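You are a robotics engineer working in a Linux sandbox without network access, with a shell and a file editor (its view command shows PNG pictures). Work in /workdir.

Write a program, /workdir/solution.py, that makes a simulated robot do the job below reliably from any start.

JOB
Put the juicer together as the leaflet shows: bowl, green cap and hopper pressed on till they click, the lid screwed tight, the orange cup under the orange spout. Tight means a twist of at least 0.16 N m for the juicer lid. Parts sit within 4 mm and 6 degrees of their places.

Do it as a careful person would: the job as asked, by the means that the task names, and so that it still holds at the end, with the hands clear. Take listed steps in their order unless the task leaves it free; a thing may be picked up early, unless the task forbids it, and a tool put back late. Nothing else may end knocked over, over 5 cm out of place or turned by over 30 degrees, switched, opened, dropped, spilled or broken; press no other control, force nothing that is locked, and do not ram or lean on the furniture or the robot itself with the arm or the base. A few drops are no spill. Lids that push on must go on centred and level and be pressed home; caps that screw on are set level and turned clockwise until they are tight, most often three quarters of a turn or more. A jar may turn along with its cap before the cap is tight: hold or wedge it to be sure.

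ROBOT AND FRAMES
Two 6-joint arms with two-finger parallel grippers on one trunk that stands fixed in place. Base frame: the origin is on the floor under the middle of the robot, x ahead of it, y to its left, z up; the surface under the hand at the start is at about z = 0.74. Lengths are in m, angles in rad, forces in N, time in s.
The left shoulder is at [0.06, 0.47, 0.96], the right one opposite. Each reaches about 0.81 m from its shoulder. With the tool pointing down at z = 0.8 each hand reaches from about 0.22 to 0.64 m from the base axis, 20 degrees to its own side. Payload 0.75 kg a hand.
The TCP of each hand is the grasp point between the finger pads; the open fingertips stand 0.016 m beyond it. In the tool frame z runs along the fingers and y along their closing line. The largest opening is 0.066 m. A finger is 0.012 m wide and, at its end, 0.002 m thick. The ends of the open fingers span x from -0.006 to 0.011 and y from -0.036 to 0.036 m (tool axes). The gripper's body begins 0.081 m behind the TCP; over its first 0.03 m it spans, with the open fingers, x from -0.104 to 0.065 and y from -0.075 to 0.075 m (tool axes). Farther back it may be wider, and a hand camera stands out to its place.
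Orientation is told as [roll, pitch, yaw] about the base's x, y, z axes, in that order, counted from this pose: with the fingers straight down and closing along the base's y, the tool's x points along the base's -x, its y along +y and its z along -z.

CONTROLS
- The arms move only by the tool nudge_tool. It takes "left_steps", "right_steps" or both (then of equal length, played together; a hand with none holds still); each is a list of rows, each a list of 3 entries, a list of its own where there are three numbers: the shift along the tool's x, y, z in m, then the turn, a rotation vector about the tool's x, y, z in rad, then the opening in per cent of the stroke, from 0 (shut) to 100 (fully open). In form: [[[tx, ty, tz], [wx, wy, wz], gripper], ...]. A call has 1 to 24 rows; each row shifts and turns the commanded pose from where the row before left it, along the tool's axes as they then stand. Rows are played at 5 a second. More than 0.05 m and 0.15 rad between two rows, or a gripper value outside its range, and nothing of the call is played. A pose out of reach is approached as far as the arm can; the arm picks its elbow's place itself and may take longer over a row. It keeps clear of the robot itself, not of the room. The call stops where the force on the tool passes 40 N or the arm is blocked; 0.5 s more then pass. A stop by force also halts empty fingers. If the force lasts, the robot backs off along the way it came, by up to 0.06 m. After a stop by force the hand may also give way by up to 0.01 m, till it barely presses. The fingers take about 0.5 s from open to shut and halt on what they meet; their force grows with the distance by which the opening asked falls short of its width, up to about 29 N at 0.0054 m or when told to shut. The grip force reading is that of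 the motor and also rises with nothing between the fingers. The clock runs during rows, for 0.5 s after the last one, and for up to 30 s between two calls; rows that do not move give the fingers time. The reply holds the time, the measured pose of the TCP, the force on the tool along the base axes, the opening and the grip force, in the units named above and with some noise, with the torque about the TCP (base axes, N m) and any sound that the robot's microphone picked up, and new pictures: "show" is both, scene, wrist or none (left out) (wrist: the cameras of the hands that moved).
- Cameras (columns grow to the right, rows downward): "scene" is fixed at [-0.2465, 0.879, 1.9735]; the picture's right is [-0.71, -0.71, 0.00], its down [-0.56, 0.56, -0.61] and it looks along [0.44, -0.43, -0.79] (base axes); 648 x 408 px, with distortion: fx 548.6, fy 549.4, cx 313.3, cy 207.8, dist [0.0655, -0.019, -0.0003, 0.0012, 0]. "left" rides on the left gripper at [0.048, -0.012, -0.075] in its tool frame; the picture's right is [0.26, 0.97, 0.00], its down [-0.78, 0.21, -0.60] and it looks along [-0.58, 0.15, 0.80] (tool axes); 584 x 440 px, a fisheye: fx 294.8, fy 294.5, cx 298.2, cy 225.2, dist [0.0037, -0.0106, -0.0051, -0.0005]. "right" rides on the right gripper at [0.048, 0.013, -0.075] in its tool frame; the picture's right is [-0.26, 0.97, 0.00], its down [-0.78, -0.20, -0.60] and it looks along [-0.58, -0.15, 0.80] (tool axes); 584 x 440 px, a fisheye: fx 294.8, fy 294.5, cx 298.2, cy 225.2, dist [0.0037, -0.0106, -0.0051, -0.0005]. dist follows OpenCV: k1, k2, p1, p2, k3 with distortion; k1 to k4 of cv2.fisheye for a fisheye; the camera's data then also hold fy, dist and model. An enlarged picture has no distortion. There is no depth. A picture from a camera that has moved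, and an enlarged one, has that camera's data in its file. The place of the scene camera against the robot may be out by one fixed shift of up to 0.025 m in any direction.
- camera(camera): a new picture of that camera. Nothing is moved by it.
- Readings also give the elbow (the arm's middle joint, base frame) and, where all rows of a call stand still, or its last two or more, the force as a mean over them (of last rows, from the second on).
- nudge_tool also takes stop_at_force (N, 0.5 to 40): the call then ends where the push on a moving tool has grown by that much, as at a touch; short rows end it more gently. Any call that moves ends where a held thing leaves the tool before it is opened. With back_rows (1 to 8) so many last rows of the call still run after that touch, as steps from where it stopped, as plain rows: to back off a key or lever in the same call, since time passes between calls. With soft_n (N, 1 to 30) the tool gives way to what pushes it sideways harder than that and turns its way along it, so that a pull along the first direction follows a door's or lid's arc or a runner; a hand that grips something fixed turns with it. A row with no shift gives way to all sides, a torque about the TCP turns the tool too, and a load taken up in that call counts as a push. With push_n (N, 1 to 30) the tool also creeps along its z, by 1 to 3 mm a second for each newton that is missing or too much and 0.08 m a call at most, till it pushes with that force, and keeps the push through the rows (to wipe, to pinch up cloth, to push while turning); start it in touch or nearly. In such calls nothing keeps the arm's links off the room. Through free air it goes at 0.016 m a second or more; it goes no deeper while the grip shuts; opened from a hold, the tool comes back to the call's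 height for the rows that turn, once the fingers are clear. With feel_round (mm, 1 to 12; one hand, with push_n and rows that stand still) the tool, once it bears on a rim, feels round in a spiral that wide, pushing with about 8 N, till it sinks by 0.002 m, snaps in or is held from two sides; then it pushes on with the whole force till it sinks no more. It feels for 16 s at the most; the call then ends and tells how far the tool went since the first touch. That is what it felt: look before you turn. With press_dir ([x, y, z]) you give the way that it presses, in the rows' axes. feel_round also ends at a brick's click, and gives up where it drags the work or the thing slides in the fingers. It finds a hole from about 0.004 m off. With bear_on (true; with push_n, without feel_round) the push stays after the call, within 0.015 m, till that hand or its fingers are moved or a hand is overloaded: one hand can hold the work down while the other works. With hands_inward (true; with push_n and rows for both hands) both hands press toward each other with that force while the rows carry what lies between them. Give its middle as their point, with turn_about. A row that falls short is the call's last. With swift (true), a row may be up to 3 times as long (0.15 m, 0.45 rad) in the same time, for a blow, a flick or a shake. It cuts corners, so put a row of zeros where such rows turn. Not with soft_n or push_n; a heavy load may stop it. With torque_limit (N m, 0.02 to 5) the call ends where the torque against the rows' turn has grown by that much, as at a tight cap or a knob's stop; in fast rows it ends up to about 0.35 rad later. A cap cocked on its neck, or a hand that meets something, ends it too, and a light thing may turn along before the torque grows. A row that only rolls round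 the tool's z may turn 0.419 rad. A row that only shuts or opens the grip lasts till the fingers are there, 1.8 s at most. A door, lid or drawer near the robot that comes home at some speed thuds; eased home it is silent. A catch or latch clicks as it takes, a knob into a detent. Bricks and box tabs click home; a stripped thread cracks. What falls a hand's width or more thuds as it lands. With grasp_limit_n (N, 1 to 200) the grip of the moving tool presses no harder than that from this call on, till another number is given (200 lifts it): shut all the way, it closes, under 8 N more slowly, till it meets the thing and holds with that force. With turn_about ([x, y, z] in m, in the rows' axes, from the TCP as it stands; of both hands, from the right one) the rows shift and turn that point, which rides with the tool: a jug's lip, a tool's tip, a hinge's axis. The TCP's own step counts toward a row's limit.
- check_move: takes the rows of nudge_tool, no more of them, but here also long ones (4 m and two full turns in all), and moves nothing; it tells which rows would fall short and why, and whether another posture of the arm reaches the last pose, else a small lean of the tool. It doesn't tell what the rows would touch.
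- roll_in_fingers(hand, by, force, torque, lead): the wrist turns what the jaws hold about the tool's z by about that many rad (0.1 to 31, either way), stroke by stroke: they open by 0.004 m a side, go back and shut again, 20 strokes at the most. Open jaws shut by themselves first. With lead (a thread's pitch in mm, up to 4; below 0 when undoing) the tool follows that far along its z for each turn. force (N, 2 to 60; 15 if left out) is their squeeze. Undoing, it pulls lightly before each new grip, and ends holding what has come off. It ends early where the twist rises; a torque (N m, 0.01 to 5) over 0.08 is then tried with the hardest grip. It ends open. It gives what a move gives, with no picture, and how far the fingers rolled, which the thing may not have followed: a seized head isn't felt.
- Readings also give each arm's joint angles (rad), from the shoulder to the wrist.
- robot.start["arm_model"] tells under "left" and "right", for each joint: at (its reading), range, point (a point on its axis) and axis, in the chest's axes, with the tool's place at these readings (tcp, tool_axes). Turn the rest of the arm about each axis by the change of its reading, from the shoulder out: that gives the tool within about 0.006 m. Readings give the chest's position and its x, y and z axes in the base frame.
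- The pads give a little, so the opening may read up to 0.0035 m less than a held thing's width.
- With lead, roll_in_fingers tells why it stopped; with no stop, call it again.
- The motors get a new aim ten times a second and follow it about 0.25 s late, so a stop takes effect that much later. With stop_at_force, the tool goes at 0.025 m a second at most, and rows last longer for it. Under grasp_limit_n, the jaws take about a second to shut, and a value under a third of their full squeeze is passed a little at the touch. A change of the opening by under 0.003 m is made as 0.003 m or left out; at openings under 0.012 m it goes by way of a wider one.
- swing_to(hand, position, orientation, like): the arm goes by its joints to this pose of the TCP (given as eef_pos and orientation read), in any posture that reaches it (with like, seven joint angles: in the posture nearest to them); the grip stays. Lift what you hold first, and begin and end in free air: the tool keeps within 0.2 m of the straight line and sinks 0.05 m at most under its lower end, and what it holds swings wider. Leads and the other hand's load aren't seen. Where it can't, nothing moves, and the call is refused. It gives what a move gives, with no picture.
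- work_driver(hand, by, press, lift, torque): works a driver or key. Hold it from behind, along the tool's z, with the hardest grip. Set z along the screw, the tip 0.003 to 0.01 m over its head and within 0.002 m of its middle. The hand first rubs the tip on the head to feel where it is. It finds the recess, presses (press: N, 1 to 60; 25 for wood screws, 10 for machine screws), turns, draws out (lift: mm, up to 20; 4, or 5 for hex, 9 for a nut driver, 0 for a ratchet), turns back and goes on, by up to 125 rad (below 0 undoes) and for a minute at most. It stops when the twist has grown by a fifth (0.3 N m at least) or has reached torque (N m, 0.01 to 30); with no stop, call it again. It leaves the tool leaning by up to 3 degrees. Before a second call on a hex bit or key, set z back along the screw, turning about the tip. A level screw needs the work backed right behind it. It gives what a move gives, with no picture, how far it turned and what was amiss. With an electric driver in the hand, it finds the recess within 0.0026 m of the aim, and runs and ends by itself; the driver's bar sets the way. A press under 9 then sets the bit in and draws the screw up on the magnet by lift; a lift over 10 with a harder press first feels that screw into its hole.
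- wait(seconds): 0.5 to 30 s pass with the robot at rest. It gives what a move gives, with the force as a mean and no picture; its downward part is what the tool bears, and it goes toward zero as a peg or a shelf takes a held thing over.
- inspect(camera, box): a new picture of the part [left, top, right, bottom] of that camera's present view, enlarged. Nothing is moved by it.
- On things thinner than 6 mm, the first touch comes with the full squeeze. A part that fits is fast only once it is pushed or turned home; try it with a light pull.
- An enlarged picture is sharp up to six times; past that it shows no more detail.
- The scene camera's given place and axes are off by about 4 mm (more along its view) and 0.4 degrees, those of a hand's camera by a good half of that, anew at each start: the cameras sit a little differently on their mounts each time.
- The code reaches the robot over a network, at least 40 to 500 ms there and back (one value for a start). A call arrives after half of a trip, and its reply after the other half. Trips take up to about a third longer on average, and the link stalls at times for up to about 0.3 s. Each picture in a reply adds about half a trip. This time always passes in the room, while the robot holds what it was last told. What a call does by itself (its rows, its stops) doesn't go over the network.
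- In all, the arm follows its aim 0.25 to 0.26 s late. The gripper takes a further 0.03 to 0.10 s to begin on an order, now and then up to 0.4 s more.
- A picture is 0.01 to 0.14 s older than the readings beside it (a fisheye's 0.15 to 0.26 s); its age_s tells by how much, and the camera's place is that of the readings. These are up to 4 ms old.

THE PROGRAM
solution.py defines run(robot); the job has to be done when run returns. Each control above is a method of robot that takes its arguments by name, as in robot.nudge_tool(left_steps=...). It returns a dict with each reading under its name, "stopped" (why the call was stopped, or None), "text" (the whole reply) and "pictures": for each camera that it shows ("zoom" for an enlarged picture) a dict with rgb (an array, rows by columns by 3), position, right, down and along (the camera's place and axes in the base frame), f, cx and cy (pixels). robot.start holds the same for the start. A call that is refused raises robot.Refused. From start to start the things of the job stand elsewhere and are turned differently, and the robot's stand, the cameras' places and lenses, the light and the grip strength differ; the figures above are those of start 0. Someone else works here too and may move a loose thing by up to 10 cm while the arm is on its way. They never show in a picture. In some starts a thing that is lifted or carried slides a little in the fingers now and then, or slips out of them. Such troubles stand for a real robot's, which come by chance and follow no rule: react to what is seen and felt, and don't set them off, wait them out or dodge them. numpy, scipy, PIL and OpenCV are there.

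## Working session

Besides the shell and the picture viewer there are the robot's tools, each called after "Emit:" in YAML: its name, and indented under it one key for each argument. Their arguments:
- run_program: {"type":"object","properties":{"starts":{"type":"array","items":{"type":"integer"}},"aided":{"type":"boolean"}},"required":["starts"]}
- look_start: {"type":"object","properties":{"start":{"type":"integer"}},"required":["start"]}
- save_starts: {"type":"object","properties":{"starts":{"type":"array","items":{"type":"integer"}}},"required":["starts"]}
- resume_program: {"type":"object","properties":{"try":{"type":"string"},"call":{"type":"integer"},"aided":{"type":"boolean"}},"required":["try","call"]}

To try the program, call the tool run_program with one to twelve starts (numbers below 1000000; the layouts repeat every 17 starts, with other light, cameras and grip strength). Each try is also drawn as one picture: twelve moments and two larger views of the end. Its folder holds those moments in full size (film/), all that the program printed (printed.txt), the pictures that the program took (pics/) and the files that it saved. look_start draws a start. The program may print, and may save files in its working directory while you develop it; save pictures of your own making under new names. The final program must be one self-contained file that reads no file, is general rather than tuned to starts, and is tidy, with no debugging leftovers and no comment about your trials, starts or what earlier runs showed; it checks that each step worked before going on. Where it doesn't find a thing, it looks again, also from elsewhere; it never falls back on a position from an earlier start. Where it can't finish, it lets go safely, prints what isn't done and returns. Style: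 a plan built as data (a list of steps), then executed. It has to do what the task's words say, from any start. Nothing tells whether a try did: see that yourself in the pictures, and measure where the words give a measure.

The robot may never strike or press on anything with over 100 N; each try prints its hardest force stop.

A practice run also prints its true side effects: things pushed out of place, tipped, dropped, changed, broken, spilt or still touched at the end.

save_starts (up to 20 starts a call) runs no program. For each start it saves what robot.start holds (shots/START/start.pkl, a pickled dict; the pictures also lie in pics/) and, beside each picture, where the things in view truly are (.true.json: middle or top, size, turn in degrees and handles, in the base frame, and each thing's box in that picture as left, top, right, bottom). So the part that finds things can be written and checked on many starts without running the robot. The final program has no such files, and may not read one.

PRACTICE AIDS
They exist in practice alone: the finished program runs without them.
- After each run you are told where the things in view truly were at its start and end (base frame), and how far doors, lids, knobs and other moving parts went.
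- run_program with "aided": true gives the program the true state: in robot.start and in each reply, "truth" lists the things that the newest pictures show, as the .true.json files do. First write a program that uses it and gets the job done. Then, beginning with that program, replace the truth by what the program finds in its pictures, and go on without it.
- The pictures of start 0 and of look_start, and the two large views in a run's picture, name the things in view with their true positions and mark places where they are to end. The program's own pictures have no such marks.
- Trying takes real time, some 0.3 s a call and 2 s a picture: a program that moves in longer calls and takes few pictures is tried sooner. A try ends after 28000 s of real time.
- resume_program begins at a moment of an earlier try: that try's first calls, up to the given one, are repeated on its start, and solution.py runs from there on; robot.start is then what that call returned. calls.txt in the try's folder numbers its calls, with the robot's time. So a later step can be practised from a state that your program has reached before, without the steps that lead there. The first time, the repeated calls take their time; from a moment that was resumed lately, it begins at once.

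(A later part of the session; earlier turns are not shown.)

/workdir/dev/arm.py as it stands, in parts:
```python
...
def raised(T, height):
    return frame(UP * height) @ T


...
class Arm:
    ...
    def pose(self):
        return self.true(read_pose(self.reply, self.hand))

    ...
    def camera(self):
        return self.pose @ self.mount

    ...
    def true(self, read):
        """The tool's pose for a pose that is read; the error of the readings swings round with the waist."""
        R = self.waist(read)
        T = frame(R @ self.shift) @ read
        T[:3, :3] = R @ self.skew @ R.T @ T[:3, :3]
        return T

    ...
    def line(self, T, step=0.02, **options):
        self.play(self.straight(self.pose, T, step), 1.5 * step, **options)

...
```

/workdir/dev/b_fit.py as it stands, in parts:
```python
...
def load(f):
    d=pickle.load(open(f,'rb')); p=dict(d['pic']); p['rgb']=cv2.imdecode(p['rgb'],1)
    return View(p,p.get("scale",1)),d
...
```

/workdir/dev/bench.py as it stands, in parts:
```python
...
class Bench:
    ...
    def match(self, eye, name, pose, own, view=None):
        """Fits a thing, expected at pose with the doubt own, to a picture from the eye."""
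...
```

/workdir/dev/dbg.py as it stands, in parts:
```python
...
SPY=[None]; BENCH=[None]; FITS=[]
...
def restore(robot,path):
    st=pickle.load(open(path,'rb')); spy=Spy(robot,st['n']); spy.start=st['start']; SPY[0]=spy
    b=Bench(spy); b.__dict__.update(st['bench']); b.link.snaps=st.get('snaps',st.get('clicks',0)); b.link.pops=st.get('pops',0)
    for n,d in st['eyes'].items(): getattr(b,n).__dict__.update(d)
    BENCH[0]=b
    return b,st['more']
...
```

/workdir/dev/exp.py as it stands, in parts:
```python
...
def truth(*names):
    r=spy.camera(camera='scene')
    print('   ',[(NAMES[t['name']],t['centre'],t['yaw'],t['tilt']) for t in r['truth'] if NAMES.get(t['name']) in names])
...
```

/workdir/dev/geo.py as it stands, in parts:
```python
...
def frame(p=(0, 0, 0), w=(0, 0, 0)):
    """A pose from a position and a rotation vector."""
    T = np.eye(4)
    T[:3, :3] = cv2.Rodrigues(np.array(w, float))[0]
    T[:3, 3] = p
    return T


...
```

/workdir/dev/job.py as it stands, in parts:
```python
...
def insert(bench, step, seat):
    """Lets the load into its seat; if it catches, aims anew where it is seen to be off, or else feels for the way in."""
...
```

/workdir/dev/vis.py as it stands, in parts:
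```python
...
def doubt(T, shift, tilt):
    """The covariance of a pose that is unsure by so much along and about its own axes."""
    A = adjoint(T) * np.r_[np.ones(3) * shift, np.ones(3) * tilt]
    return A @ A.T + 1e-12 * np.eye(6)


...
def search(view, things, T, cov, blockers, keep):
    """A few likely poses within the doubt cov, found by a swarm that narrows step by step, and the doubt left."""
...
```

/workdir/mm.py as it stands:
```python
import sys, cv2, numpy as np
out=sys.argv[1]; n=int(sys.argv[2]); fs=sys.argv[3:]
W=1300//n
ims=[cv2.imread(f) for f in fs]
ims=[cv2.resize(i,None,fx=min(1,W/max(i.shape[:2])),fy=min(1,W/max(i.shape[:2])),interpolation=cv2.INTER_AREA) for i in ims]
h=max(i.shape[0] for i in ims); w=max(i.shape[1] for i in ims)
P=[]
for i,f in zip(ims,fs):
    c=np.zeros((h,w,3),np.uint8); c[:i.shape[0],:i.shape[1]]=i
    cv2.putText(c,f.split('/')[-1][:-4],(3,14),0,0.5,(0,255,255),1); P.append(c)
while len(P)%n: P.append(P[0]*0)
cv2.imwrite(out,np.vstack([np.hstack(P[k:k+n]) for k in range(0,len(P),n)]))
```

```bash
cd /workdir/dev; cat find.py; cat dbg.py; cat stats.py; cat ../sum.sh; cat off.py ed.py
```

```text
from vis import *


# ------------------------------------------------------------ finding by colour

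# Brightness and two colour contrasts of each paint against the table's wood, and how much they vary.
PAINTS = {
    "wood": ((0.1, 0, 0), (0.25, 0.07, 0.025)),
    "black": ((-0.85, -0.15, -0.03), (0.35, 0.2, 0.045)),
    "brown": ((-0.46, 0.32, 0), (0.3, 0.17, 0.05)),
    "glass": ((-0.04, -0.24, -0.01), (0.2, 0.09, 0.025)),
    "green": ((-0.28, 0.03, 0.48), (0.35, 0.22, 0.16)),
    "grey": ((-0.05, -0.43, -0.05), (0.28, 0.12, 0.025)),
    "mesh": ((-0.4, -0.3, -0.03), (0.27, 0.17, 0.035)),
    "orange": ((-0.4, 1.0, 0.12), (0.35, 0.32, 0.11)),
    "red": ((-0.45, 0.5, -0.35), (0.3, 0.3, 0.11)),
    "white": ((0.48, -0.38, -0.04), (0.25, 0.11, 0.025)),
}
WARM, NEUTRAL = ("red", "brown", "orange"), ("black", "glass", "grey", "mesh", "steel", "white", "print")
WORK_AREA = np.array([(0.16, -0.52), (0.88, 1.0)])


def table_grid(low, high, step):
    x, y = np.meshgrid(np.arange(low[0], high[0], step), np.arange(low[1], high[1], step))
    return np.c_[x.ravel(), y.ravel(), np.full(x.size, TABLE_Z)]


def paint_maps(view, camera):
    """For each paint, how much each pixel looks like it; the maps have a blank border."""
    rgb = cv2.GaussianBlur(view.rgb.astype(np.float32), (0, 0), 0.7)
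    pixels = view.project(apply(inv(camera), table_grid((0.26, -0.35), (0.66, 0.85), 0.01)))
    table = rgb[tuple(pixels[view.shows(pixels)].astype(int).T[::-1])]
    table = table[table[:, 0] > 1.25 * table[:, 2]]
    wood = np.median(table if len(table) else rgb.reshape(-1, 3), axis=0) + 1
    r, g, b = np.log(rgb / wood + 0.15).transpose(2, 0, 1)
    colour = np.dstack([(r + g + b) / 3, r - b, g - (r + b) / 2])
    like = {paint: (1 + (((colour - mean) / spread) ** 2).sum(2) / 5) ** -4.0 for paint, (mean, spread) in PAINTS.items()}
    maps = {paint: m / (m + like["wood"] + like["black"] * (paint not in NEUTRAL) + 0.03) for paint, m in like.items()}
    detail = np.abs(colour[..., 0] - cv2.GaussianBlur(colour[..., 0], (0, 0), 2))
    maps["print"] = (np.minimum(cv2.GaussianBlur(detail, (0, 0), 4) / 0.08, 1)
                     * np.minimum(cv2.GaussianBlur(maps["white"] + maps["grey"], (0, 0), 4) / 0.3, 1))
    return {paint: np.pad(m, 1).astype(np.float32) for paint, m in maps.items()}


def erase(view, camera, maps, things):
    """Blanks the maps of their own and of like paints where these things are seen, so as not to find them again."""
    for solids, pose in placed(things, inv(camera)):
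        for solid in solids:
            points = apply(pose, solid.edges(inv(pose)[:3, 3], 0.008)[0])
            pixels = view.project(points[points[:, 2] > 0.02]).clip(-9999, 9999).astype(np.int32) + 1
            paints = next((paints for paints in (WARM, NEUTRAL) if solid.paint in paints), [solid.paint])
            for paint in set(paints) & set(maps) if len(pixels) else []:
                cv2.fillConvexPoly(maps[paint], cv2.convexHull(pixels), 0)


def colour_template(things, eye, count=26):
    """Points spread over the things as seen from the eye, by paint, and points just outside their outline."""
    points = np.vstack([apply(pose, skin(solids, 0.02)) for solids, pose in things])
    middle = (points.max(0) + points.min(0)) / 2
    across = np.linalg.svd((middle - eye)[None])[2][1:]
    reach = np.abs((points - middle) @ across.T).max(0) * 1.3 + 0.006
    rays = middle + np.stack(np.meshgrid(*np.linspace(-reach, reach, count).T), -1).reshape(-1, 2) @ across - eye
    depths = np.array([solid.hit(apply(inv(pose), eye), rays @ pose[:3, :3]) for solids, pose in things for solid in solids])
    inside = np.isfinite(depths.min(0))
    paints = np.array([solid.paint for solids, _ in things for solid in solids])[depths.argmin(0)]
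    points = eye + rays * np.where(inside, depths.min(0), 1)[:, None]
    rim = cv2.dilate(inside.reshape(count, count).astype(np.uint8), np.ones((5, 5), np.uint8)).ravel() > inside
    return {paint: points[inside & (paints == paint)] for paint in sorted(set(paints[inside]) - {"steel"})}, points[rim]


def colour_scores(view, camera, maps, things, shifts):
    """How well the colours suit the things after each of some short shifts along the table."""
    def pixels(points):
        return view.project(apply(inv(camera), points))

    def share(paint, points):
        at = (pixels(points[::1 + len(points) // 60]) + offsets[:, None] + 1.5).astype(int)
        return maps[paint][at[..., 1].clip(0, view.size[1] + 1), at[..., 0].clip(0, view.size[0] + 1)].mean(1)
    inside, rim = colour_template(things, camera[:3, 3])
    offsets = pixels(rim.mean(0) + shifts) - pixels(rim.mean(0))
    weights = {paint: np.sqrt(len(points)) for paint, points in inside.items()}
    total = sum(weights[paint] * share(paint, points) * (1 - share(paint, rim)) for paint, points in inside.items())
    return total / sum(weights.values())


def likely_places(view, camera, maps, things, stances):
    """Poses on the table, in any of the stances, at which the things suit the colours, each after its score."""
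    step = np.clip(max(solid.radius for solid in things[0][0]) / 12, 0.004, 0.012)
    cell, found = 0.22 * (camera[2, 3] - TABLE_Z), []
    for corner in table_grid(*WORK_AREA, cell):
        places = table_grid(corner[:2], np.minimum(corner[:2] + cell, WORK_AREA[1]), step)
        places = places[view.shows(view.project(apply(inv(camera), places)))]
        for stance in stances if len(places) else []:
            middle = places.mean(0)
            scores = colour_scores(view, camera, maps, placed(things, frame(middle) @ stance), places - middle)
            found += [(scores[k], frame(places[k]) @ stance) for k in np.argsort(-scores)[:40:3]]
    return found
import pickle, os, time, sys, numpy as np, cv2
import vis, arm as A, bench as B, plan as PL, job as J
from job import *
np.set_printoptions(linewidth=200,suppress=True,precision=1)
NAMES={'juicer base':'base','juice cup':'juice cup','pulp cup':'pulp cup','wiper frame':'wiper','juicer strainer':'strainer','juicer auger':'auger','food pusher':'pusher','juicer bowl':'bowl','drip stop cap':'cap','juicer lid':'lid','juicer hopper':'hopper','juicer leaflet':'leaflet'}
def true_poses(things):
    out={}
    for t in things:
        n=NAMES.get(t['name'])
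        if n:
            T=frame([*t['centre'][:2],t['foot_top_z'][0]],[0,0,np.radians(t['yaw'])])
            if n=='bowl': T=T@frame((-0.003,-0.0125,0))
            out[n]=T
    return out
def layout(k):
    import dl
    return true_poses(dl.truth(k).values())
def overlay(view,things,T,blockers=(),im=None,col=(0,255,255)):
    im=view.rgb[...,::-1].copy() if im is None else im
    px,_,_,_=outline(view,things,T,blockers)
    for u in np.round(px).astype(int): im[u[1],u[0]:u[0]+2]=col
    return im
def nameof(solids):
    return next((n for n,s in SHAPES.items() if s is solids),'tips')
LOG=[None]
def log(*a):
    if LOG[0]: print(*a,file=LOG[0],flush=True)
class Spy:
    def __init__(s,robot,n=0): s._r=robot; s.start=robot.start; s.Refused=robot.Refused; s.n=n; s.t=0; s.truth={}
    def __getattr__(s,k):
        def call(**kw):
            r=getattr(s._r,k)(**kw); s.n+=1; s.t=r.get('t',s.t)
            if 'truth' in r:
                for t in r['truth']:
                    n=NAMES.get(t['name']); old=s.truth.get(n); s.truth[n]=t
                    if old and n and np.linalg.norm(np.subtract(old['centre'],t['centre']))>0.008 and not any(a.load==n for a in (BENCH[0].left,BENCH[0].right)) and n not in BENCH[0].fitted or (old and n=='base' and np.linalg.norm(np.subtract(old['centre'],t['centre']))>0.004):
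                        log(f'   TRUTH {n} {old["centre"]} -> {t["centre"]} yaw {old["yaw"]}->{t["yaw"]} tilt {t["tilt"]}')
            std=('t:','left_','right_','chest ')
            extra=[l for l in r['text'].split('\n') if l and not l.startswith(std) and 'joints allow' not in l and 'stops so far' not in l] if k not in('inspect','camera') else []
            if extra or r['stopped']: log(f'   [{s.n} t={s.t}]',{a:b for a,b in kw.items() if 'steps' not in a and a not in('press_dir','turn_about')},' | '.join(extra)[:300],*([r.get(h+'_wrist_force') for h in('left','right') if h+'_steps' in kw] if r['stopped'] else []))
            return r
        return call
SPY=[None]; BENCH=[None]; FITS=[]
_fit=vis.fit
def fit(view,things,prior,cov,blockers=()):
    f=_fit(view,things,prior,cov,blockers); n=SPY[0].n; name=nameof(things[0][0]); os.makedirs('o',exist_ok=True)
    d=inv(prior)@f.pose; who=sys._getframe(1).f_code.co_name; who=sys._getframe(2).f_code.co_name if who=='match' else who
    log(f'   [{n}] {who} {name} {f.score:.2f} n={f.count} d={d[:3,3]*1000} {np.degrees(rotvec(d))}')
    who='anchor' if who=='<dictcomp>' else who; FITS.append(n)
    tag=f'o/{n:03d}_{who}_{name.replace(" ","")}{FITS.count(n) if FITS.count(n)>1 else ""}'
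    im=overlay(view,things,f.pose,blockers); cv2.imwrite(tag+'.jpg',im,[1,85])
    p=dict(view.picture); p['rgb']=cv2.imencode('.png',p['rgb'])[1]
    if f.score<0.45 or os.path.exists('/workdir/dev/DUMP'):
        pickle.dump(dict(pic=p,things=things,prior=prior,cov=cov,blockers=blockers,fit=tuple(f)),open(tag+'.pkl','wb'))
    return f
_init=View.__init__
def init(s,p,k=1): _init(s,p,k); s.picture=dict(p,scale=k)
View.__init__=init
def snapshot(bench,tag,**more):
    spy=SPY[0]
    st=dict(n=spy.n,start=spy.start,more=more,bench={k:v for k,v in bench.__dict__.items() if k not in('link','left','right','scene','arms')},snaps=bench.link.snaps,pops=bench.link.pops,eyes={n:{k:v for k,v in getattr(bench,n).__dict__.items() if k not in('link','arms')} for n in('left','right','scene')})
    st['start']={k:v for k,v in spy.start.items()}; st['start']['pictures']={c:dict(p,rgb=np.zeros(p['rgb'].shape[:2]+(0,),np.uint8)) for c,p in spy.start['pictures'].items()}
    for n in('left','right'): st['eyes'][n]['reply']={k:v for k,v in st['eyes'][n]['reply'].items() if k!='pictures'}
    os.makedirs('s',exist_ok=True); pickle.dump(st,open(f's/{spy.n:03d}.pkl','wb'))
def restore(robot,path):
    st=pickle.load(open(path,'rb')); spy=Spy(robot,st['n']); spy.start=st['start']; SPY[0]=spy
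    b=Bench(spy); b.__dict__.update(st['bench']); b.link.snaps=st.get('snaps',st.get('clicks',0)); b.link.pops=st.get('pops',0)
    for n,d in st['eyes'].items(): getattr(b,n).__dict__.update(d)
    BENCH[0]=b
    return b,st['more']
def wrap(mod,name,after=None):
    f=getattr(mod,name)
    def g(*a,**k):
        t=time.process_time()
        r=f(*a,**k)
        log(f'  {name} [{SPY[0].n} t={SPY[0].t}] cpu {time.process_time()-t:.1f}', after(r,*a,**k) if after else '')
        return r
    setattr(mod,name,g)
def F(arm): return np.array(arm.reply[arm.hand+'_wrist_force'])
def errs(b):
    t=SPY[0].truth; T=true_poses(t.values()); out=[]
    for n,P in b.poses.items():
        if n not in T or (b.area is not None and n not in b.last_seen): continue
        if n in ROUND and (t[n]['tilt']>2 or not stands(P)): out.append(f"{n[:4]} {np.round((apply(P,middle_of(n))-t[n]['centre'])*1000).astype(int).tolist()} tilt {np.degrees(slope_of(P)):.0f}/{t[n]['tilt']}")
        else: out.append(f"{n[:4]} {np.round((P-T[n])[:2,3]*1000).astype(int).tolist()}"+(f" {np.degrees(yaw_of(inv(T[n])@P)):.0f}d" if n not in ROUND else ''))
    return ' '.join(out)
def rel(b,name,seat,pose):
    """estimated and true offset of the load from its seat"""
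    t=SPY[0].truth; est=pose[:3,3]-(b.poses['base']@seat)[:3,3]
    if name not in t or 'base' not in t: return f'est {est*1000}'
    T=true_poses([t[name],t['base']]); B=T['base'].copy(); B[:3,:3]=(B@turn(np.clip(yaw_of(inv(B)@b.poses['base']),-0.009,0.009)))[:3,:3]
    tr=T[name][:3,3]-(B@seat)[:3,3]
    return f'REL {name} est {est*1000} true {tr*1000} tilt {t[name]["tilt"]}'
def instrument():
    LOG[0]=open('log.txt','w'); A.fit=B.fit=J.fit=fit
    wrap(J,'plan_route',lambda r,*a: f'{r[0].arm.hand} cost {r[0].cost:.2f} direct {r[1]} tilt {np.degrees(np.arccos(np.clip(-r[0].grasp[2,2],-1,1))):.0f} target {r[0].target[:3,3]*1000} {np.degrees(slope_of(r[0].target)):.0f}')
    wrap(J,'lower',lambda r,arm,*a,**k: f'{k} F {F(arm)} w {arm.width}')
    wrap(J,'rests_in',lambda r,b,step,seat,pose: f'{r} {np.degrees(misfit(b,seat,pose)[2]):.1f} '+rel(b,step.part,seat,pose)); wrap(J,'offer',lambda r,b,step,seat: rel(b,step.part,seat,b.left.pose@b.left.hold))
    wrap(J,'press',lambda r,b,n: f'{n} snaps {b.link.snaps}')
    wrap(J,'screw',lambda r,arm: arm.angles[5]); wrap(J,'regrip'); wrap(J,'recover')
    wrap(B.Bench,'vantage',lambda r,b,arm,tool: f"{arm.share_seen(tool,b.points('base',b.poses['base'])[::7]):.2f} shift {(arm.true(arm.linkage.pose(r))-tool)[:2,3]*1000}")
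    wrap(J,'pick',lambda r,b,m,n: f'w {m.arm.width} f {m.arm.reply[m.arm.hand+"_finger_force"]}')
    wrap(B.Bench,'seek',lambda r,b,e,v,m,n,f: f'{n} {f} merit {r.merit:.2f} score {r.score:.2f} share {r.share:.2f}'); wrap(B.Bench,'scan',lambda r,b,e: f'missing {b.missing} '+errs(b)); wrap(B.Bench,'anchor',lambda r,b: errs(b))
    n=A.Arm.nudge
    def nudge(s,rows,**o):
        r=n(s,rows,**o)
        if 'torque_limit' in o or o.get('push_n',0)>7: log(f"    push {o['push_n']} z {s.pose[2,3]*1000:.1f} F {F(s)} q5 {s.angles[5]:.2f} Tz {s.reply[s.hand+'_wrist_torque'][2]}")
        return r
    A.Arm.nudge=nudge
    adv=J.advance
    def advance(b,step):
        BENCH[0]=b; snapshot(b,'',part=step.part); log(f'== {step.part} call {SPY[0].n} t={SPY[0].t}')
        try: return adv(b,step)
        except Trouble as e: log('!! TROUBLE',step.part,e); raise
    J.advance=advance
def stage(p,seed):
    rng=np.random.default_rng(seed); due=[None]; done=set(); _run=A.Arm.run; _pick=J.pick
    def pick(b,m,n):
        _pick(b,m,n)
        if m.arm.load and n not in done:
            done.add(n)
            if rng.random()<p*(0.4 if n in('bowl','wiper') else 1): due[0]=int(rng.choice([1,2,3,4,6,9,12,16]))
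    def run_(s,rows,**o):
        k=due[0]
        if s.load and k is not None and len(rows)>3 and not o:
            due[0]=None; k=min(k,len(rows)-2); w=min(100,100*(s.width+0.007)/STROKE); rows=[list(r) for r in rows[:k+2]]
            for r in rows[k:]: r[2]=w
            _run(s,rows); s.lead,s.heading=np.zeros(6),np.zeros(6)
            raise Trouble('STAGED drop of %s at row %d from %.2f'%(s.load,k,(s.pose@s.hold)[2,3]-0.74))
        return _run(s,rows,**o)
    J.pick=pick; A.Arm.run=run_
    _co=J.carry_out
    def carry_out(b,step):
        try: _co(b,step)
        except Trouble:
            log('!! TROUBLE GAVE UP',step.part); print('GAVE UP',step.part)
            if step.part in('bowl','lid','hopper','pusher') or any(a.load for a in b.arms): raise
            if step.part in b.missing: b.missing.remove(step.part); b.poses.pop(step.part,None)
            b.fallen.discard(step.part)
            if b.missing: raise
    J.carry_out=carry_out
def run(robot,path=None,drops=0):
    instrument()
    if drops: stage(drops,int(abs(robot.start['left_eef_pos'][0])*1e4))
    if path:
        b,more=restore(robot,path); k=[s.part for s in PLAN].index(more['part'])
        J.PLAN=PLAN[k:]; J.Bench=lambda r: b; J.run(SPY[0])
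    else:
        SPY[0]=Spy(robot); J.run(SPY[0])
    verdict()
def verdict():
    spy=SPY[0]; r=spy.camera(camera='scene')
    if 'truth' not in r: return
    T=true_poses(spy.truth.values()); bad=[]
    for st in PLAN:
        e=(T[st.part][:3,3]-(T['base']@st.seat)[:3,3])*1000 if st.part in T else np.full(3,999.)
        if np.linalg.norm(e[:2])>3.2 or abs(e[2])>1.4 or spy.truth[st.part]['tilt']>3: bad.append(f"{st.part} {e} tilt {spy.truth.get(st.part,{}).get('tilt')}")
    log('VERDICT','OK' if not bad and BENCH[0].link.snaps-BENCH[0].link.pops==3 else 'FAIL',bad,'snaps',BENCH[0].link.snaps,'t',spy.t,errs(BENCH[0]))
def survey_only(robot):
    instrument(); SPY[0]=Spy(robot); b=BENCH[0]=Bench(SPY[0])
    try: b.survey()
    except Trouble as e: print(e)
    print('t',SPY[0].t,errs(b))
import re,sys,glob,collections,numpy as np
S=collections.defaultdict(list)
for d in sys.argv[1:]:
    try: L=open(d+'/log.txt').read().split('\n')
    except: continue
    for l in L:
        m=re.match(r'\s+\[(\d+)\] (\w+) ([a-z ]+) ([\d.-]+) n=(\d+)',l)
        if m: S[m[2],m[3]].append((float(m[4]),int(m[5]),d[:3]+d[9:],m[1]))
for k in sorted(S):
    if k[0] in('sight','review'):
        s=np.array([x[0] for x in S[k]]); print(k,len(s),np.percentile(s,[2,5,10,25,50,90]).round(2),[(x[0],x[1],x[2],x[3]) for x in sorted(S[k]) if 0.3<x[0]<0.5][:5])
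#!/bin/bash
# summary of runs: troubles, odd sounds, truth moves, verdicts
for d in "$@"; do echo "### $d"; grep -E "TROUBLE|VERDICT|heard: [^st]|heard: snap.|stopped in row.*(limit|blocked)|rests_in.*False|regrip${X:+|$X}" $d/log.txt | sed -e 's/ cpu [0-9.]*//' -e "s/{'push_n': 6, 'feel_round': 4} the left tool went since the first touch/feel/" -e 's/!! TROUBLE/!!/' | uniq -c | sed 's/^ *1 //' | cut -c1-${W:-150}; grep -A12 Traceback $d/printed.txt | tail -5; done
import dbg,pickle,time
from dbg import *
class R: 
    Refused=Exception
    def __init__(s,k=None): s.start=pickle.load(open(f'/workdir/shots/{k}/start.pkl','rb')) if k is not None else None
def load(run,n):
    return dbg.restore(R(),f'/workdir/runs/{run}/s/{n:03d}.pkl')[0]
def sub(f,a,b,n=1):
    s=open(f).read(); assert s.count(a)>=1,(f,a); open(f,'w').write(s.replace(a,b) if n==0 else s.replace(a,b,n))
def cut(f,a,b,new):
    """replace from marker a up to (not incl.) marker b; b None = end of file"""
    s=open(f).read(); i=s.index(a); j=len(s) if b is None else s.index(b,i+len(a)); open(f,'w').write(s[:i]+new+s[j:])
```

```bash
cd /workdir/runs; cat > /workdir/dev/slips.py <<'E'
import re,sys,glob,os
for d in sorted(sys.argv[1:]):
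    if not os.path.exists(d+'/log.txt'): continue
    L=open(d+'/log.txt').read().split('\n')
    part=None; blocks=[]; 
    for l in L:
        m=re.match(r'== (.*) call (\d+)',l)
        if m: blocks.append([m[1],m[2],[]])
        elif blocks: blocks[-1][2].append(l)
    for i,(p,c,ls) in enumerate(blocks):
        if p not in os.environ.get('P','strainer,wiper').split(','): continue
        t='\n'.join(ls)
        if 'pick [' in t and re.search(r'pick \[.*w 0.0[012]',t) or ('not in the fingers' in t and 'direct' in t and not re.search('offer|vantage',t) and 'sight '+p in t):
            pr=re.search(r'plan_route.* (\w+) cost ([\d.]+) direct (\w+) tilt (\d+)',t)
            w=re.search(r'pick \[.*(w [\d.]+ f [\d.]+)',t)
            ch=[re.sub(r'.*check_hold \w+ ','',l) for l in ls if 'check_hold' in l]
            nx='\n'.join(blocks[i+1][2]) if i+1<len(blocks) else ''
            ch2=[re.sub(r'.*check_hold \w+ ','',l) for l in nx.split('\n') if 'check_hold' in l]
            tr=re.findall(r'TROUBLE (.*)',t+nx)
            f=lambda s: re.sub(r'\s+',' ',re.sub(r' n=\d+','',s))
            print(d[:11],p[:3],c,pr and pr.groups()[::3],w and w[1],'|',f(ch[0]) if ch else '','|',f(ch2[0]) if ch2 else '',[x[-28:] for x in tr][:1])
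E
python /workdir/dev/slips.py 03[3-9]_* 04* | cut -c1-230
```

```text
034_start4 wip 195 ('left', '0') w 0.0049 f 32.8 | 0.79 d=[-0.3 -1.3 0.3] [-0.2 -0.1 -0.6] | 0.76 d=[-0.1 -0.1 0. ] [-0.1 -0. -0.1] []
034_start4 str 241 ('left', '36') w 0.008 f 32.9 | 0.87 d=[-1.4 6.2 -1.6] [ 3.6 -1.3 -2.4] | 0.83 d=[-0. 0.9 0.1] [ 0.5 -0.1 -0.1] []
034_start7 wip 218 ('left', '0') w 0.0048 f 33.0 | 0.75 d=[-0.5 -1.7 0.5] [ 0.1 -0.4 -1.3] | 0.78 d=[-0.1 0.2 -0.1] [0. 0.1 0.1] []
034_start7 str 247 ('right', '0') w 0.0071 f 33.1 | 0.85 d=[-5. 3.8 -2.5] [ 2.3 2.6 -0.4] | 0.83 d=[-0.1 -0.2 -0.5] [-0.1 0.1 0. ] []
034_start7 str 266 ('left', '0') w 0.0073 f 33.1 | 0.78 d=[ 3.5 1.8 -1.7] [ 1. -2.6 -0.3] | 0.80 d=[ 0.9 -0.1 0.1] [-0.1 -0.6 0. ] []
035_start10 wip 233 ('left', '0') w 0.0035 f 31.7 | 0.78 d=[-0.4 0.5 0.3] [-0.1 -0.1 -0.1] | 0.78 d=[-0.2 0. -0.1] [ 0.1 0.1 -0.1] []
035_start10 wip 252 ('left', '0') w 0.0035 f 32.2 | 0.78 d=[ 0.5 -0.4 0.1] [-0.2 -0.2 0.1] |  ['the held thing left the tool']
035_start10 wip 287 ('left', '0') w 0.0035 f 31.1 | 0.76 d=[ 0.6 0.4 -0. ] [ 0.1 -0.1 0.4] | 0.78 d=[-0.1 0.2 -0.1] [0.1 0.1 0. ] []
035_start10 str 340 ('right', '12') w 0.0083 f 31.2 | 0.80 d=[-3.5 1.5 -2.3] [0.5 3.3 0.8] |  ['the held thing left the tool']
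035_start11 wip 195 ('left', '24') w 0.0048 f 33.2 | 0.81 d=[ 2.8 -1.9 0.7] [-0.3 -0.5 -0.3] | 0.73 d=[-0.3 0.1 -0. ] [ 0.1 0.1 -0.1] []
035_start11 str 225 ('left', '24') w 0.0064 f 33.3 | 0.86 d=[ 2.7 5.4 -1.7] [ 3.7 -1.4 0.5] | 0.80 d=[-0.1 0.6 -0.1] [0.4 0.1 0.1] []
035_start12 wip 230 ('left', '0') w 0.0036 f 32.8 | 0.75 d=[ 0.4 -0.9 -0.3] [-0.1 -0. -0.5] | 0.81 d=[-0.1 -0. -0.1] [ 0. 0.1 -0.1] []
035_start12 str 258 ('left', '24') w 0.0079 f 33.1 | 0.79 d=[-0.8 4.9 -2.9] [ 4.1 0. -0.2] | 0.78 d=[-1.3 3.6 -2.5] [ 2.3 0.4 -0.5] []
035_start5 wip 175 ('left', '12') w 0.0038 f 33.3 | 0.80 d=[ 1.4 -0.5 0.5] [ 0.1 -0.8 -0.3] | 0.75 d=[-0.5 0.2 -0.2] [ 0.2 0.4 -0. ] []
035_start5 str 206 ('left', '24') w 0.0091 f 32.9 | 0.73 d=[ 1.6 3.3 -1.1] [ 2.1 -1. 0.1] | 0.73 d=[-0.1 0.2 0. ] [0.2 0.1 0. ] []
037_start16 wip 363 ('left', '0') w 0.0045 f 32.6 | 0.78 d=[-5.1 -2. 0.2] [-0.5 -0.3 -3.9] | 0.79 d=[0.1 0. 0.1] [-0.1 -0. 0.1] []
037_start16 str 395 ('right', '24') w 0.0075 f 32.5 | 0.69 d=[-10.4 5.2 -4.7] [ 4.5 6.5 -1.2] | 0.71 d=[-0.1 0.1 0.1] [ 0.1 -0. -0.1] []
037_start16 str 417 ('left', '0') w 0.0093 f 33.1 | 0.80 d=[ 2.5 3.7 -1.8] [ 2.2 -2.4 -0.8] | 0.82 d=[ 3.9 3.9 -3.8] [ 3. -3. -0.] []
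041_start31 wip 272 ('left', '0') w 0.0037 f 31.5 | 0.74 d=[0. 1.3 0.1] [-0. -0. 0.7] | 0.71 d=[-2.5 1. -9.1] [ 0.8 2. -0. ] []
041_start31 str 308 ('left', '0') w 0.009 f 31.0 | 0.79 d=[-3.1 -1.3 -2. ] [-0.9 2.8 -0.2] | 0.78 d=[-0.2 0.3 -0.1] [ 0.3 0.2 -0. ] []
041_start32 wip 283 ('left', '0') w 0.0036 f 32.8 | 0.71 d=[-5.5 -4.1 0.8] [-0.8 0.1 -4.2] | 0.76 d=[ 0.1 0.1 -0. ] [0.1 0. 0.1] []
041_start32 str 313 ('right', '12') w 0.0082 f 33.0 | 0.74 d=[-4.3 2.4 -3.1] [1.2 4.2 0.8] | 0.78 d=[-1.7 0.6 0.1] [ 0.5 1.1 -0.1] []
041_start32 str 336 ('left', '24') w 0.0081 f 32.7 | 0.76 d=[-1.6 -1.5 0.4] [-0. -0. 1.2] | 0.77 d=[ 0.1 -0.1 -0.2] [-0.1 -0. 0. ] []
041_start33 wip 219 ('left', '0') w 0.0049 f 31.9 | 0.78 d=[ 0. 1.7 -0.2] [-0. -0.3 0.4] | 0.75 d=[-0.8 0.1 -1. ] [ 0.2 0.4 -0.2] []
041_start33 str 249 ('right', '24') w 0.0072 f 32.3 | 0.73 d=[-7.7 6.7 -3.6] [3.6 5. 0.7] |  ['the held thing left the tool']
041_start37 wip 167 ('left', '0') w 0.0045 f 33.0 | 0.77 d=[ 0.1 -1.4 0. ] [-0.1 -0.1 0.5] |  ['the held thing left the tool']
041_start37 wip 193 ('left', '0') w 0.0048 f 32.7 | 0.80 d=[-4. -2.1 -0.1] [-0.1 -0. -3.2] |  ['the held thing left the tool']
041_start37 wip 217 ('left', '0') w 0.0045 f 33.3 | 0.76 d=[-0.3 -0.2 0.5] [ 0.3 -0.1 0.4] | 0.74 d=[ 0.2 -0.3 -0.2] [-0.3 -0.2 0. ] []
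041_start37 str 247 ('left', '0') w 0.009 f 33.1 | 0.77 d=[ 0.1 5.1 -2.4] [ 1.3 -2.8 -3.6] | 0.79 d=[0.2 0.1 0. ] [ 0.1 -0.2 -0. ] []
041_start44 wip 233 ('left', '0') w 0.0036 f 28.8 | 0.76 d=[-0.1 -1.4 -0.1] [-0.2 -0.2 -0.6] | 0.77 d=[-0.2 -0.2 0.1] [-0.1 0. -0.1] []
041_start44 str 269 ('right', '24') w 0.0076 f 28.0 | 0.77 d=[ 0.6 2.4 -0.2] [0.6 1.1 1.7] | 0.73 d=[-0.1 0.1 -0.3] [0.1 0.1 0. ] []
041_start44 str 293 ('left', '0') w 0.01 f 0.0 | 0.38 d=[ 4.5 -11.6 -13.8] [-10. -2.6 -2.7] |  ['the held thing left the tool']
041_start44 str 333 ('right', '48') w 0.006 f 28.1 | 0.78 d=[ -6.9 9.4 -14.7] [ 7.4 -0. -5.2] | 0.92 d=[0.5 0.2 0.3] [ 0.1 -0.8 -0.5] []
041_start44 str 353 ('left', '0') w 0.0068 f 27.9 | 0.68 d=[-0.8 -6.7 -1.5] [-2.8 1.6 -1.6] | 0.71 d=[ 0. -0.2 -0.4] [-0.2 -0. 0. ] []
042_start34 wip 1445 ('left', '12') w 0.0048 f 33.3 | 0.80 d=[3.2 1.5 0.6] [-0. -0.5 1.5] | 0.76 d=[-0.2 0.1 -0.1] [ 0.1 0.1 -0. ] []
042_start34 str 1474 ('left', '36') w 0.006 f 32.9 | 0.85 d=[ 2.8 7.5 -3.6] [ 5.2 -1.2 0.7] |  ['the held thing left the tool']
042_start34 str 2085 ('left', '48') w 0.0068 f 32.4 | 0.89 d=[-3.1 -9. -9. ] [-6. -0.1 1.9] |  ['the held thing left the tool']
042_start34 str 2127 ('right', '48') w 0.0076 f 33.0 | 0.81 d=[-1.9 -6. -6.4] [-2.4 -3. 4.4] |  ['the held thing left the tool']
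042_start34 str 2196 ('right', '36') w 0.008 f 33.1 | 0.77 d=[-1.6 -0.4 -3.5] [-2.5 -2.8 3.5] | 0.80 d=[ 0.4 0.4 -0. ] [ 0.3 -0.3 0.1] []
042_start34 str 2218 ('left', '0') w 0.0064 f 32.8 | 0.83 d=[ 1.4 5.5 -2.9] [ 3. -2.1 -1.4] | 0.83 d=[ 1. 2.1 -5.5] [ 1.7 -0.9 -0. ] []
042_start43 wip 336 ('left', '12') w 0.0034 f 33.1 | 0.76 d=[0.9 0.3 1.1] [ 0. -0.4 -0.2] | 0.72 d=[-0.2 -0.2 -0.1] [-0.1 0.1 0.1] []
042_start43 str 371 ('right', '24') w 0.0073 f 33.0 | 0.76 d=[1.1 0.7 0.2] [-0.2 0.1 1. ] | 0.75 d=[-0.4 0.2 -0.2] [0.1 0.3 0.1] []
042_start43 str 392 ('left', '0') w 0.0067 f 32.8 | 0.74 d=[ 2.3 7.4 -3.4] [ 2.4 -3.1 -3.1] | 0.73 d=[-0.1 0.1 -0.2] [ 0.1 0.1 -0. ] []
```

```bash
cd /workdir/runs; grep -n -B3 -A1 "left the tool" 035_start10/log.txt 041_start3[37]/log.txt 041_start44/log.txt 042_start34/log.txt | grep -v TROUBLE | grep -E "left the tool|plan_route|vantage|lower" | sed 's/log.txt//' | cut -c1-260
```

```text
035_start10/-186-  plan_route [262 t=406.0] cpu 0.1 left cost 0.92 direct True tilt 0 target [448.6 168.9 840.3]
035_start10/-187-  vantage [262 t=406.0] cpu 0.0 0.77 shift [ 0. -0.]
035_start10/:188:   [263 t=408.7] {} stopped in row 5 (left hand): the held thing left the tool; the commanded pose is now the measured one [1.3, 1.1, 2.2]
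035_start10/-195-  plan_route [270 t=420.8] cpu 1.3 left cost 0.98 direct True tilt 0 target [448.6 168.9 840.3]
035_start10/:198:   [280 t=440.7] {} stopped in row 7 (left hand): the held thing left the tool; the commanded pose is now the measured one [-4.5, -3.2, -0.4]
035_start10/:230:   [326 t=522.8] {} stopped in row 7 (right hand): the held thing left the tool; the commanded pose is now the measured one [-0.2, 0.0, 1.1]
035_start10/-253-  plan_route [351 t=572.1] cpu 2.5 right cost 0.00 direct False tilt 13 target [300.  -0. 740.]
035_start10/:254:   [352 t=579.5] {} stopped in row 18 (right hand): the held thing left the tool; the commanded pose is now the measured one [0.4, 1.0, 2.4]
041_start33/-206-  plan_route [264 t=349.6] cpu 1.2 right cost 2.26 direct False tilt 25 target [340.  -0. 740.] 0
041_start33/:207:   [265 t=355.7] {} heard: thud | stopped in row 16 (right hand): the held thing left the tool; the commanded pose is now the measured one [0.6, 0.2, 0.4]
041_start37/-149-  plan_route [178 t=226.3] cpu 0.1 left cost 1.00 direct True tilt 0 target [348.2 350.  840.3] 0
041_start37/-150-  vantage [178 t=226.3] cpu 0.0 0.56 shift [0. 0.]
041_start37/:151:   [179 t=228.7] {} stopped in row 4 (left hand): the held thing left the tool; the commanded pose is now the measured one [2.7, 1.7, 1.3]
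041_start37/-170-  plan_route [203 t=263.9] cpu 0.1 left cost 1.07 direct True tilt 0 target [348.2 350.  840.3] 0
041_start37/-171-  vantage [203 t=263.9] cpu 0.0 0.51 shift [0. 0.]
041_start37/:172:   [204 t=266.4] {} stopped in row 4 (left hand): the held thing left the tool; the commanded pose is now the measured one [2.4, 2.8, 2.2]
041_start44/-231-  plan_route [305 t=478.1] cpu 0.0 left cost 0.08 direct True tilt 10 target [449.4 166.3 840.3] 0
041_start44/-232-  vantage [305 t=478.1] cpu 0.0 0.32 shift [-0.  0.]
041_start44/:233:   [306 t=482.7] {} stopped in row 1 (left hand): the held thing left the tool; the commanded pose is now the measured one [1.2, -4.2, 0.8]
042_start34/-1539-  plan_route [1489 t=2015.5] cpu 0.0 left cost 0.78 direct True tilt 37 target [457.9 203.  840.3] 0
042_start34/-1540-  vantage [1489 t=2015.5] cpu 0.0 0.08 shift [ -0. -40.]
042_start34/:1541:   [1490 t=2020.4] {} heard: thud | stopped in row 15 (left hand): the held thing left the tool; the commanded pose is now the measured one [-1.6, 0.6, -0.1]
042_start34/-2172-  plan_route [2096 t=2668.0] cpu 0.0 left cost 1.20 direct True tilt 45 target [458.2 203.  840.3] 0
042_start34/-2173-  vantage [2096 t=2668.0] cpu 0.0 0.07 shift [69.3 40. ]
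042_start34/:2174:   [2097 t=2671.4] {} heard: thud | stopped in row 7 (left hand): the held thing left the tool; the commanded pose is now the measured one [-0.3, -0.3, 0.4]
042_start34/-2216-  plan_route [2141 t=2728.9] cpu 1.1 right cost 2.76 direct False tilt 44 target [320. -40. 740.] 0
042_start34/:2217:   [2142 t=2732.9] {} stopped in row 5 (right hand): the held thing left the tool; the commanded pose is now the measured one [-0.5, -0.5, -0.3]
```

```bash
cd /workdir/runs; ls 041_start37; grep -n -E "^ *(18[0-9]|19[0-3]) " 041_start37/calls.txt | cut -c1-220; cat 041_start37/printed.txt | tail; python - <<'E'
import json
t=json.load(open('/workdir/shots/0/pics/000_scene.true.json')) if False else None
E
ls /workdir/shots/0 /workdir/shots/0/pics
```

```text
calls.txt
film
film.png
log.txt
o
pics
printed.txt
s
solution.py
180:180 229.7 s nudge_tool
181:181 230.9 s nudge_tool
182:182 232.7 s nudge_tool
183:183 236.7 s nudge_tool
184:184 240.5 s nudge_tool
185:185 240.6 s inspect
186:186 240.8 s inspect
187:187 242.0 s inspect
188:188 246.1 s nudge_tool
189:189 249.4 s nudge_tool
190:190 249.5 s inspect
191:191 249.9 s inspect
192:192 250.3 s inspect
193:193 252.5 s inspect
wiper: the left arm was stopped in row 4 (left hand): the held thing left the tool
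wiper: the left arm was stopped in row 4 (left hand): the held thing left the tool
The juicer is put together.
/workdir/shots/0:
pics
start.pkl

/workdir/shots/0/pics:
000_left.json
000_left.png
000_left.true.json
000_right.json
000_right.png
000_right.true.json
000_scene.json
000_scene.png
000_scene.true.json
```

```bash
cd /workdir/runs; sed -n 140,176p 041_start37/log.txt | cut -c1-200; echo; sed -n 222,240p 041_start44/log.txt | cut -c1-200; python - <<'E'
import json
t=json.load(open('/workdir/shots/0/pics/000_scene.true.json'))
t=t if isinstance(t,list) else t.get('things',t)
for x in t:
    if 'strainer' in x['name'] or 'wiper' in x['name']: print(x)
E
```

```text
== cap call 167 t=211.7
== wiper call 167 t=211.7
  plan_route [167 t=211.7] cpu 0.6 left cost 0.98 direct True tilt 0 target [348.2 350.  840.3] 0
   [169] sight wiper 0.86 n=642 d=[-0.8  3.6 -0.2] [ 0.2  0.4 -0. ]
   [170] review lid 0.73 n=1185 d=[-1.   0.6  0.4] [ 0.1  0.1 -0. ]
   [172] sight wiper 0.84 n=815 d=[-0.4  0.7 -0.5] [ 0.1 -0.   0. ]
   [178] check_hold wiper 0.77 n=760 d=[ 0.1 -1.4  0. ] [-0.1 -0.1  0.5]
  pick [178 t=226.3] cpu 1.4 w 0.0045 f 33.0
== wiper call 178 t=226.3
  plan_route [178 t=226.3] cpu 0.1 left cost 1.00 direct True tilt 0 target [348.2 350.  840.3] 0
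  vantage [178 t=226.3] cpu 0.0 0.56 shift [0. 0.]
   [179 t=228.7] {} stopped in row 4 (left hand): the held thing left the tool; the commanded pose is now the measured one [2.7, 1.7, 1.3]
!! TROUBLE wiper the left arm was stopped in row 4 (left hand): the held thing left the tool
  recover [182 t=232.7] cpu 0.0 
== wiper call 182 t=232.7
   [186] seek wiper 0.77 n=865 d=[0.8 0.1 1.6] [ 0.1  0.  -0. ]
   [187] seek wiper 0.79 n=866 d=[ 0.7  0.1 -4.3] [ 0.3  0.1 -0. ]
  scan [187 t=240.5] cpu 1.6 missing ['wiper'] base [2, 1] 0d lid [3, 1] stra [4, 3] hopp [1, 0] auge [1, 3] push [1, 0] leaf [-3, -4] -0d wipe [2, 1, 3] tilt 0/0
   [190] sight lid 0.74 n=1214 d=[ 0.9 -3.7  0.3] [-0.1  0.  -0. ]
   [192] seek wiper 0.80 n=1128 d=[-0.4  2.5  0.6] [ 0.  -0.1  0. ]
   [193] seek wiper 0.80 n=1067 d=[-0.7  2.2 -5.6] [ 0.  -0.1  0. ]
  scan [193 t=249.4] cpu 2.9 missing [] base [2, 1] 0d lid [3, 1] stra [4, 3] hopp [1, 0] auge [1, 3] push [1, 0] leaf [-3, -4] -0d wipe [3, 0]
== wiper call 193 t=249.4
  plan_route [193 t=249.4] cpu 0.6 left cost 0.98 direct True tilt 0 target [348.2 350.  840.3] 0
   [195] sight wiper 0.88 n=640 d=[-0.7  1.9 -0.3] [-0.1 -0.   0. ]
   [196] review lid 0.71 n=1185 d=[-1.   0.9  0.2] [ 0.1  0.1 -0. ]
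   [198] sight wiper 0.85 n=731 d=[-0.1  0.4 -0.2] [0.1 0.1 0. ]
   [203] check_hold wiper 0.80 n=758 d=[-4.  -2.1 -0.1] [-0.1 -0.  -3.2]
  pick [203 t=263.9] cpu 1.3 w 0.0048 f 32.7
== wiper call 203 t=263.9
  plan_route [203 t=263.9] cpu 0.1 left cost 1.07 direct True tilt 0 target [348.2 350.  840.3] 0
  vantage [203 t=263.9] cpu 0.0 0.51 shift [0. 0.]
   [204 t=266.4] {} stopped in row 4 (left hand): the held thing left the tool; the commanded pose is now the measured one [2.4, 2.8, 2.2]
!! TROUBLE wiper the left arm was stopped in row 4 (left hand): the held thing left the tool
  recover [207 t=270.3] cpu 0.0 
== wiper call 207 t=270.3
   [211] seek wiper 0.73 n=858 d=[-3.6 -4.1  2.7] [ 0.1  0.1 -0. ]

   [304] check_hold strainer 0.38 n=406 d=[  4.5 -11.6 -13.8] [-10.   -2.6  -2.7]
   [305] check_hold strainer 0.30 n=414 d=[3.3 8.5 9.7] [ 4.9  0.9 -3. ]
   [305] check_hold strainer 0.29 n=428 d=[ -3.1 -19.9  12.1] [-20.3   5.4  -3. ]
   [305] check_hold strainer 0.32 n=335 d=[18.1 26.6 -9.1] [ 16.2 -12.2  -3. ]
   [305] check_hold strainer 0.32 n=338 d=[-12.8 -45.6   1.8] [-17.    2.3   9. ]
   [305] check_hold strainer 0.31 n=259 d=[-16.7 -23.9   0.5] [-13.3  11.    1.9]
   [305] check_hold strainer 0.23 n=473 d=[-12.8 -41.7   7.2] [-29.9   8.8   2.6]
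  pick [305 t=478.1] cpu 3.9 w 0.01 f 0.0
== strainer call 305 t=478.1
  plan_route [305 t=478.1] cpu 0.0 left cost 0.08 direct True tilt 10 target [449.4 166.3 840.3] 0
  vantage [305 t=478.1] cpu 0.0 0.32 shift [-0.  0.]
   [306 t=482.7] {} stopped in row 1 (left hand): the held thing left the tool; the commanded pose is now the measured one [1.2, -4.2, 0.8]
!! TROUBLE strainer the left arm was stopped in row 1 (left hand): the held thing left the tool
  recover [309 t=487.0] cpu 0.0 
== strainer call 309 t=487.0
   [312] seek strainer 0.43 n=578 d=[10.6 -7.4  0.9] [ 0.  -0.1 -0. ]
   [313] seek strainer 0.41 n=578 d=[-21.8 -14.5  -2. ] [-0.1  0.1  0. ]
   [314] seek strainer 0.19 n=632 d=[-21.9 -14.8  -3.1] [-0.1  0.2 -0. ]
   [315] seek strainer 0.11 n=619 d=[  6.8 -31.8   1.7] [-0.1 -0.  -0.1]
{'name': 'wiper frame', 'centre': [0.658, 0.704, 0.775], 'size': [0.107, 0.107, 0.07], 'yaw': -154.0, 'tilt': 0, 'foot_top_z': [0.74, 0.81], 'box': [94, 236, 143, 284]}
{'name': 'juicer strainer', 'centre': [0.559, -0.015, 0.782], 'size': [0.098, 0.098, 0.085], 'yaw': -88.0, 'tilt': 0, 'foot_top_z': [0.74, 0.825], 'box': [324, 115, 357, 152]}
```

```bash
cd /workdir/runs; cat > /workdir/dev/slides.py <<'E'
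import re,sys,os,numpy as np,collections
S=collections.defaultdict(list); N=collections.Counter()
for d in sorted(sys.argv[1:]):
    if not os.path.exists(d+'/log.txt'): continue
    prev=''
    for l in open(d+'/log.txt'):
        m=re.match(r'\s+\[(\d+)\] check_hold ([a-z ]+) ([\d.-]+) n=(\d+) d=\[(.*?)\] \[(.*?)\]',l)
        if m:
            if not prev.startswith(m[2]+'?') and float(m[3])>0.55:
                v=np.array(m[5].split(),float); w=np.array(m[6].split(),float); N[m[2]]+=1
                if v[2]<-3.5: S[m[2]].append(f"{d[:3]}/{d[9:]}:{v[2]:.0f}({np.linalg.norm(w[:2]):.0f}d)")
            prev=m[2]+'?' if float(m[3])<0.55 else ''
for k in S: print(k,N[k],' '.join(S[k]))
E
python /workdir/dev/slides.py 02[5-9]_* 03* 04*
```

```text
pulp cup 157 028/1:-10(0d)
hopper 100 028/2:-5(0d) 041/37:-5(1d)
bowl 129 028/4:-6(1d) 035/10:-5(1d) 041/33:-4(1d) 041/33:-4(1d) 042/34:-7(2d) 042/34:-7(2d)
strainer 106 031/7:-4(5d) 031/8:-4(4d) 034/4:-4(3d) 037/16:-5(8d) 037/16:-4(4d) 037/16:-6(1d) 041/33:-4(6d) 042/34:-4(5d) 042/34:-6(4d) 042/34:-6(2d)
juice cup 164 035/10:-13(1d)
wiper 98 041/31:-9(2d)
lid 89 041/31:-6(18d) 041/31:-5(22d)
auger 75 041/44:-5(1d) 041/44:-5(3d)
cap 127 042/36:-9(9d)
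```

```bash
cd /workdir; cat dev/stub.txt; cat > solution.py <<'E'
import sys; sys.path.insert(0,'/workdir/dev')
import dbg
from dbg import *
def run(robot):
    b,more=restore(robot,'/workdir/runs/041_start37/s/178.pkl'); arm=b.left
    arm.residue=doubt(frame((0,0,0.07)),0.002,0.02)
    home=arm.pose
    def show(tag):
        r=SPY[0].camera(camera='left'); t=SPY[0].truth['wiper']
        print(tag,'w',arm.width,'rel',(np.array(t['centre'])-arm.pose[:3,3])*1000,t['tilt'],'z',round(arm.pose[2,3],3))
    show('start')
    try:
        arm.line(raised(home,0.16),0.008); show('slow up')
        for k in range(4):
            arm.line(home,0.033); show('fast down')
            arm.line(raised(home,0.16),0.033); show('fast up')
    except Trouble as e: print(e); show('end')
E
```

```text
import sys; sys.path.insert(0,'/workdir/dev')
import dbg
def run(robot): dbg.run(robot)
```

Emit:
resume_program:
  try: "041_start37"
  call: 178
  aided: true

```text
start 37: the program ran to its end; ended at 229 s after 3 calls; force stops 0; side effects: none; picture: runs/043_start37/film.png
truly, at the start (base frame, m): juicer base middle [0.346, 0.349, 0.802], turned -4.0 degrees; juice cup middle [0.363, -0.088, 0.779], turned 126.0 degrees; pulp cup middle [0.238, -0.048, 0.779], turned 116.0 degrees; wiper frame middle [0.433, 0.764, 0.775], turned 45.0 degrees; juicer strainer middle [0.409, 0.091, 0.782], turned 107.0 degrees; juicer auger middle [0.282, 0.175, 0.787], turned -178.0 degrees; food pusher middle [0.383, 0.203, 0.786], turned 29.0 degrees; juicer bowl middle [0.255, 0.634, 0.77], turned 94.0 degrees; drip stop cap middle [0.452, 0.201, 0.751], turned -76.0 degrees; juicer lid middle [0.496, 0.551, 0.792], turned 107.0 degrees; juicer hopper middle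 [0.567, -0.096, 0.758], turned -133.0 degrees
truly, at the end (base frame, m): juicer base middle [0.346, 0.349, 0.802], turned -4.0 degrees; juice cup middle [0.463, 0.34, 0.791], turned 36.0 degrees; pulp cup middle [0.228, 0.356, 0.791], turned 106.0 degrees; wiper frame middle [0.456, 0.72, 0.775], turned 66.0 degrees; juicer strainer middle [0.409, 0.091, 0.782], turned 107.0 degrees; juicer auger middle [0.282, 0.175, 0.787], turned -178.0 degrees; food pusher middle [0.383, 0.203, 0.786], turned 29.0 degrees; juicer bowl middle [0.35, 0.36, 0.865], turned -4.0 degrees; drip stop cap middle [0.438, 0.343, 0.874], turned -33.0 degrees; juicer lid middle [0.496, 0.551, 0.792], turned 107.0 degrees; juicer hopper middle [0.567, -0.096, 0.758], turned -133.0 degrees
start w 0.0045 rel [-26.8  40.9 -39.5] 0 z 0.851
the left arm was stopped in row 5 (left hand): the held thing left the tool
end w 0.0 rel [  -3.7   -2.9 -110.5] 0 z 0.886
```

```bash
cd /workdir; ls runs/042_start43/o | grep -E "wiper|strainer" | head -30; python mm.py v/a.png 3 $(ls runs/042_start43/o/*sight_wiper.jpg | head -1) $(ls runs/042_start43/o/*check_hold_wiper.jpg | head -1) $(ls runs/042_start43/o/*check_hold_strainer.jpg | head -1)
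```

```text
015_seek_wiper.jpg
016_seek_strainer.jpg
036_review_strainer.jpg
338_sight_wiper.jpg
344_sight_wiper.jpg
352_check_hold_wiper.jpg
354_check_hold_wiper.jpg
358_check_hold_wiper.jpg
368_check_hold_wiper.jpg
371_look_in_seat_wiper2.jpg
375_sight_strainer.jpg
378_sight_strainer.jpg
384_check_hold_strainer.jpg
386_check_hold_strainer.jpg
395_sight_strainer.jpg
398_sight_strainer.jpg
403_check_hold_strainer.jpg
405_check_hold_strainer.jpg
409_check_hold_strainer.jpg
419_check_hold_strainer.jpg
422_look_in_seat_strainer2.jpg
```

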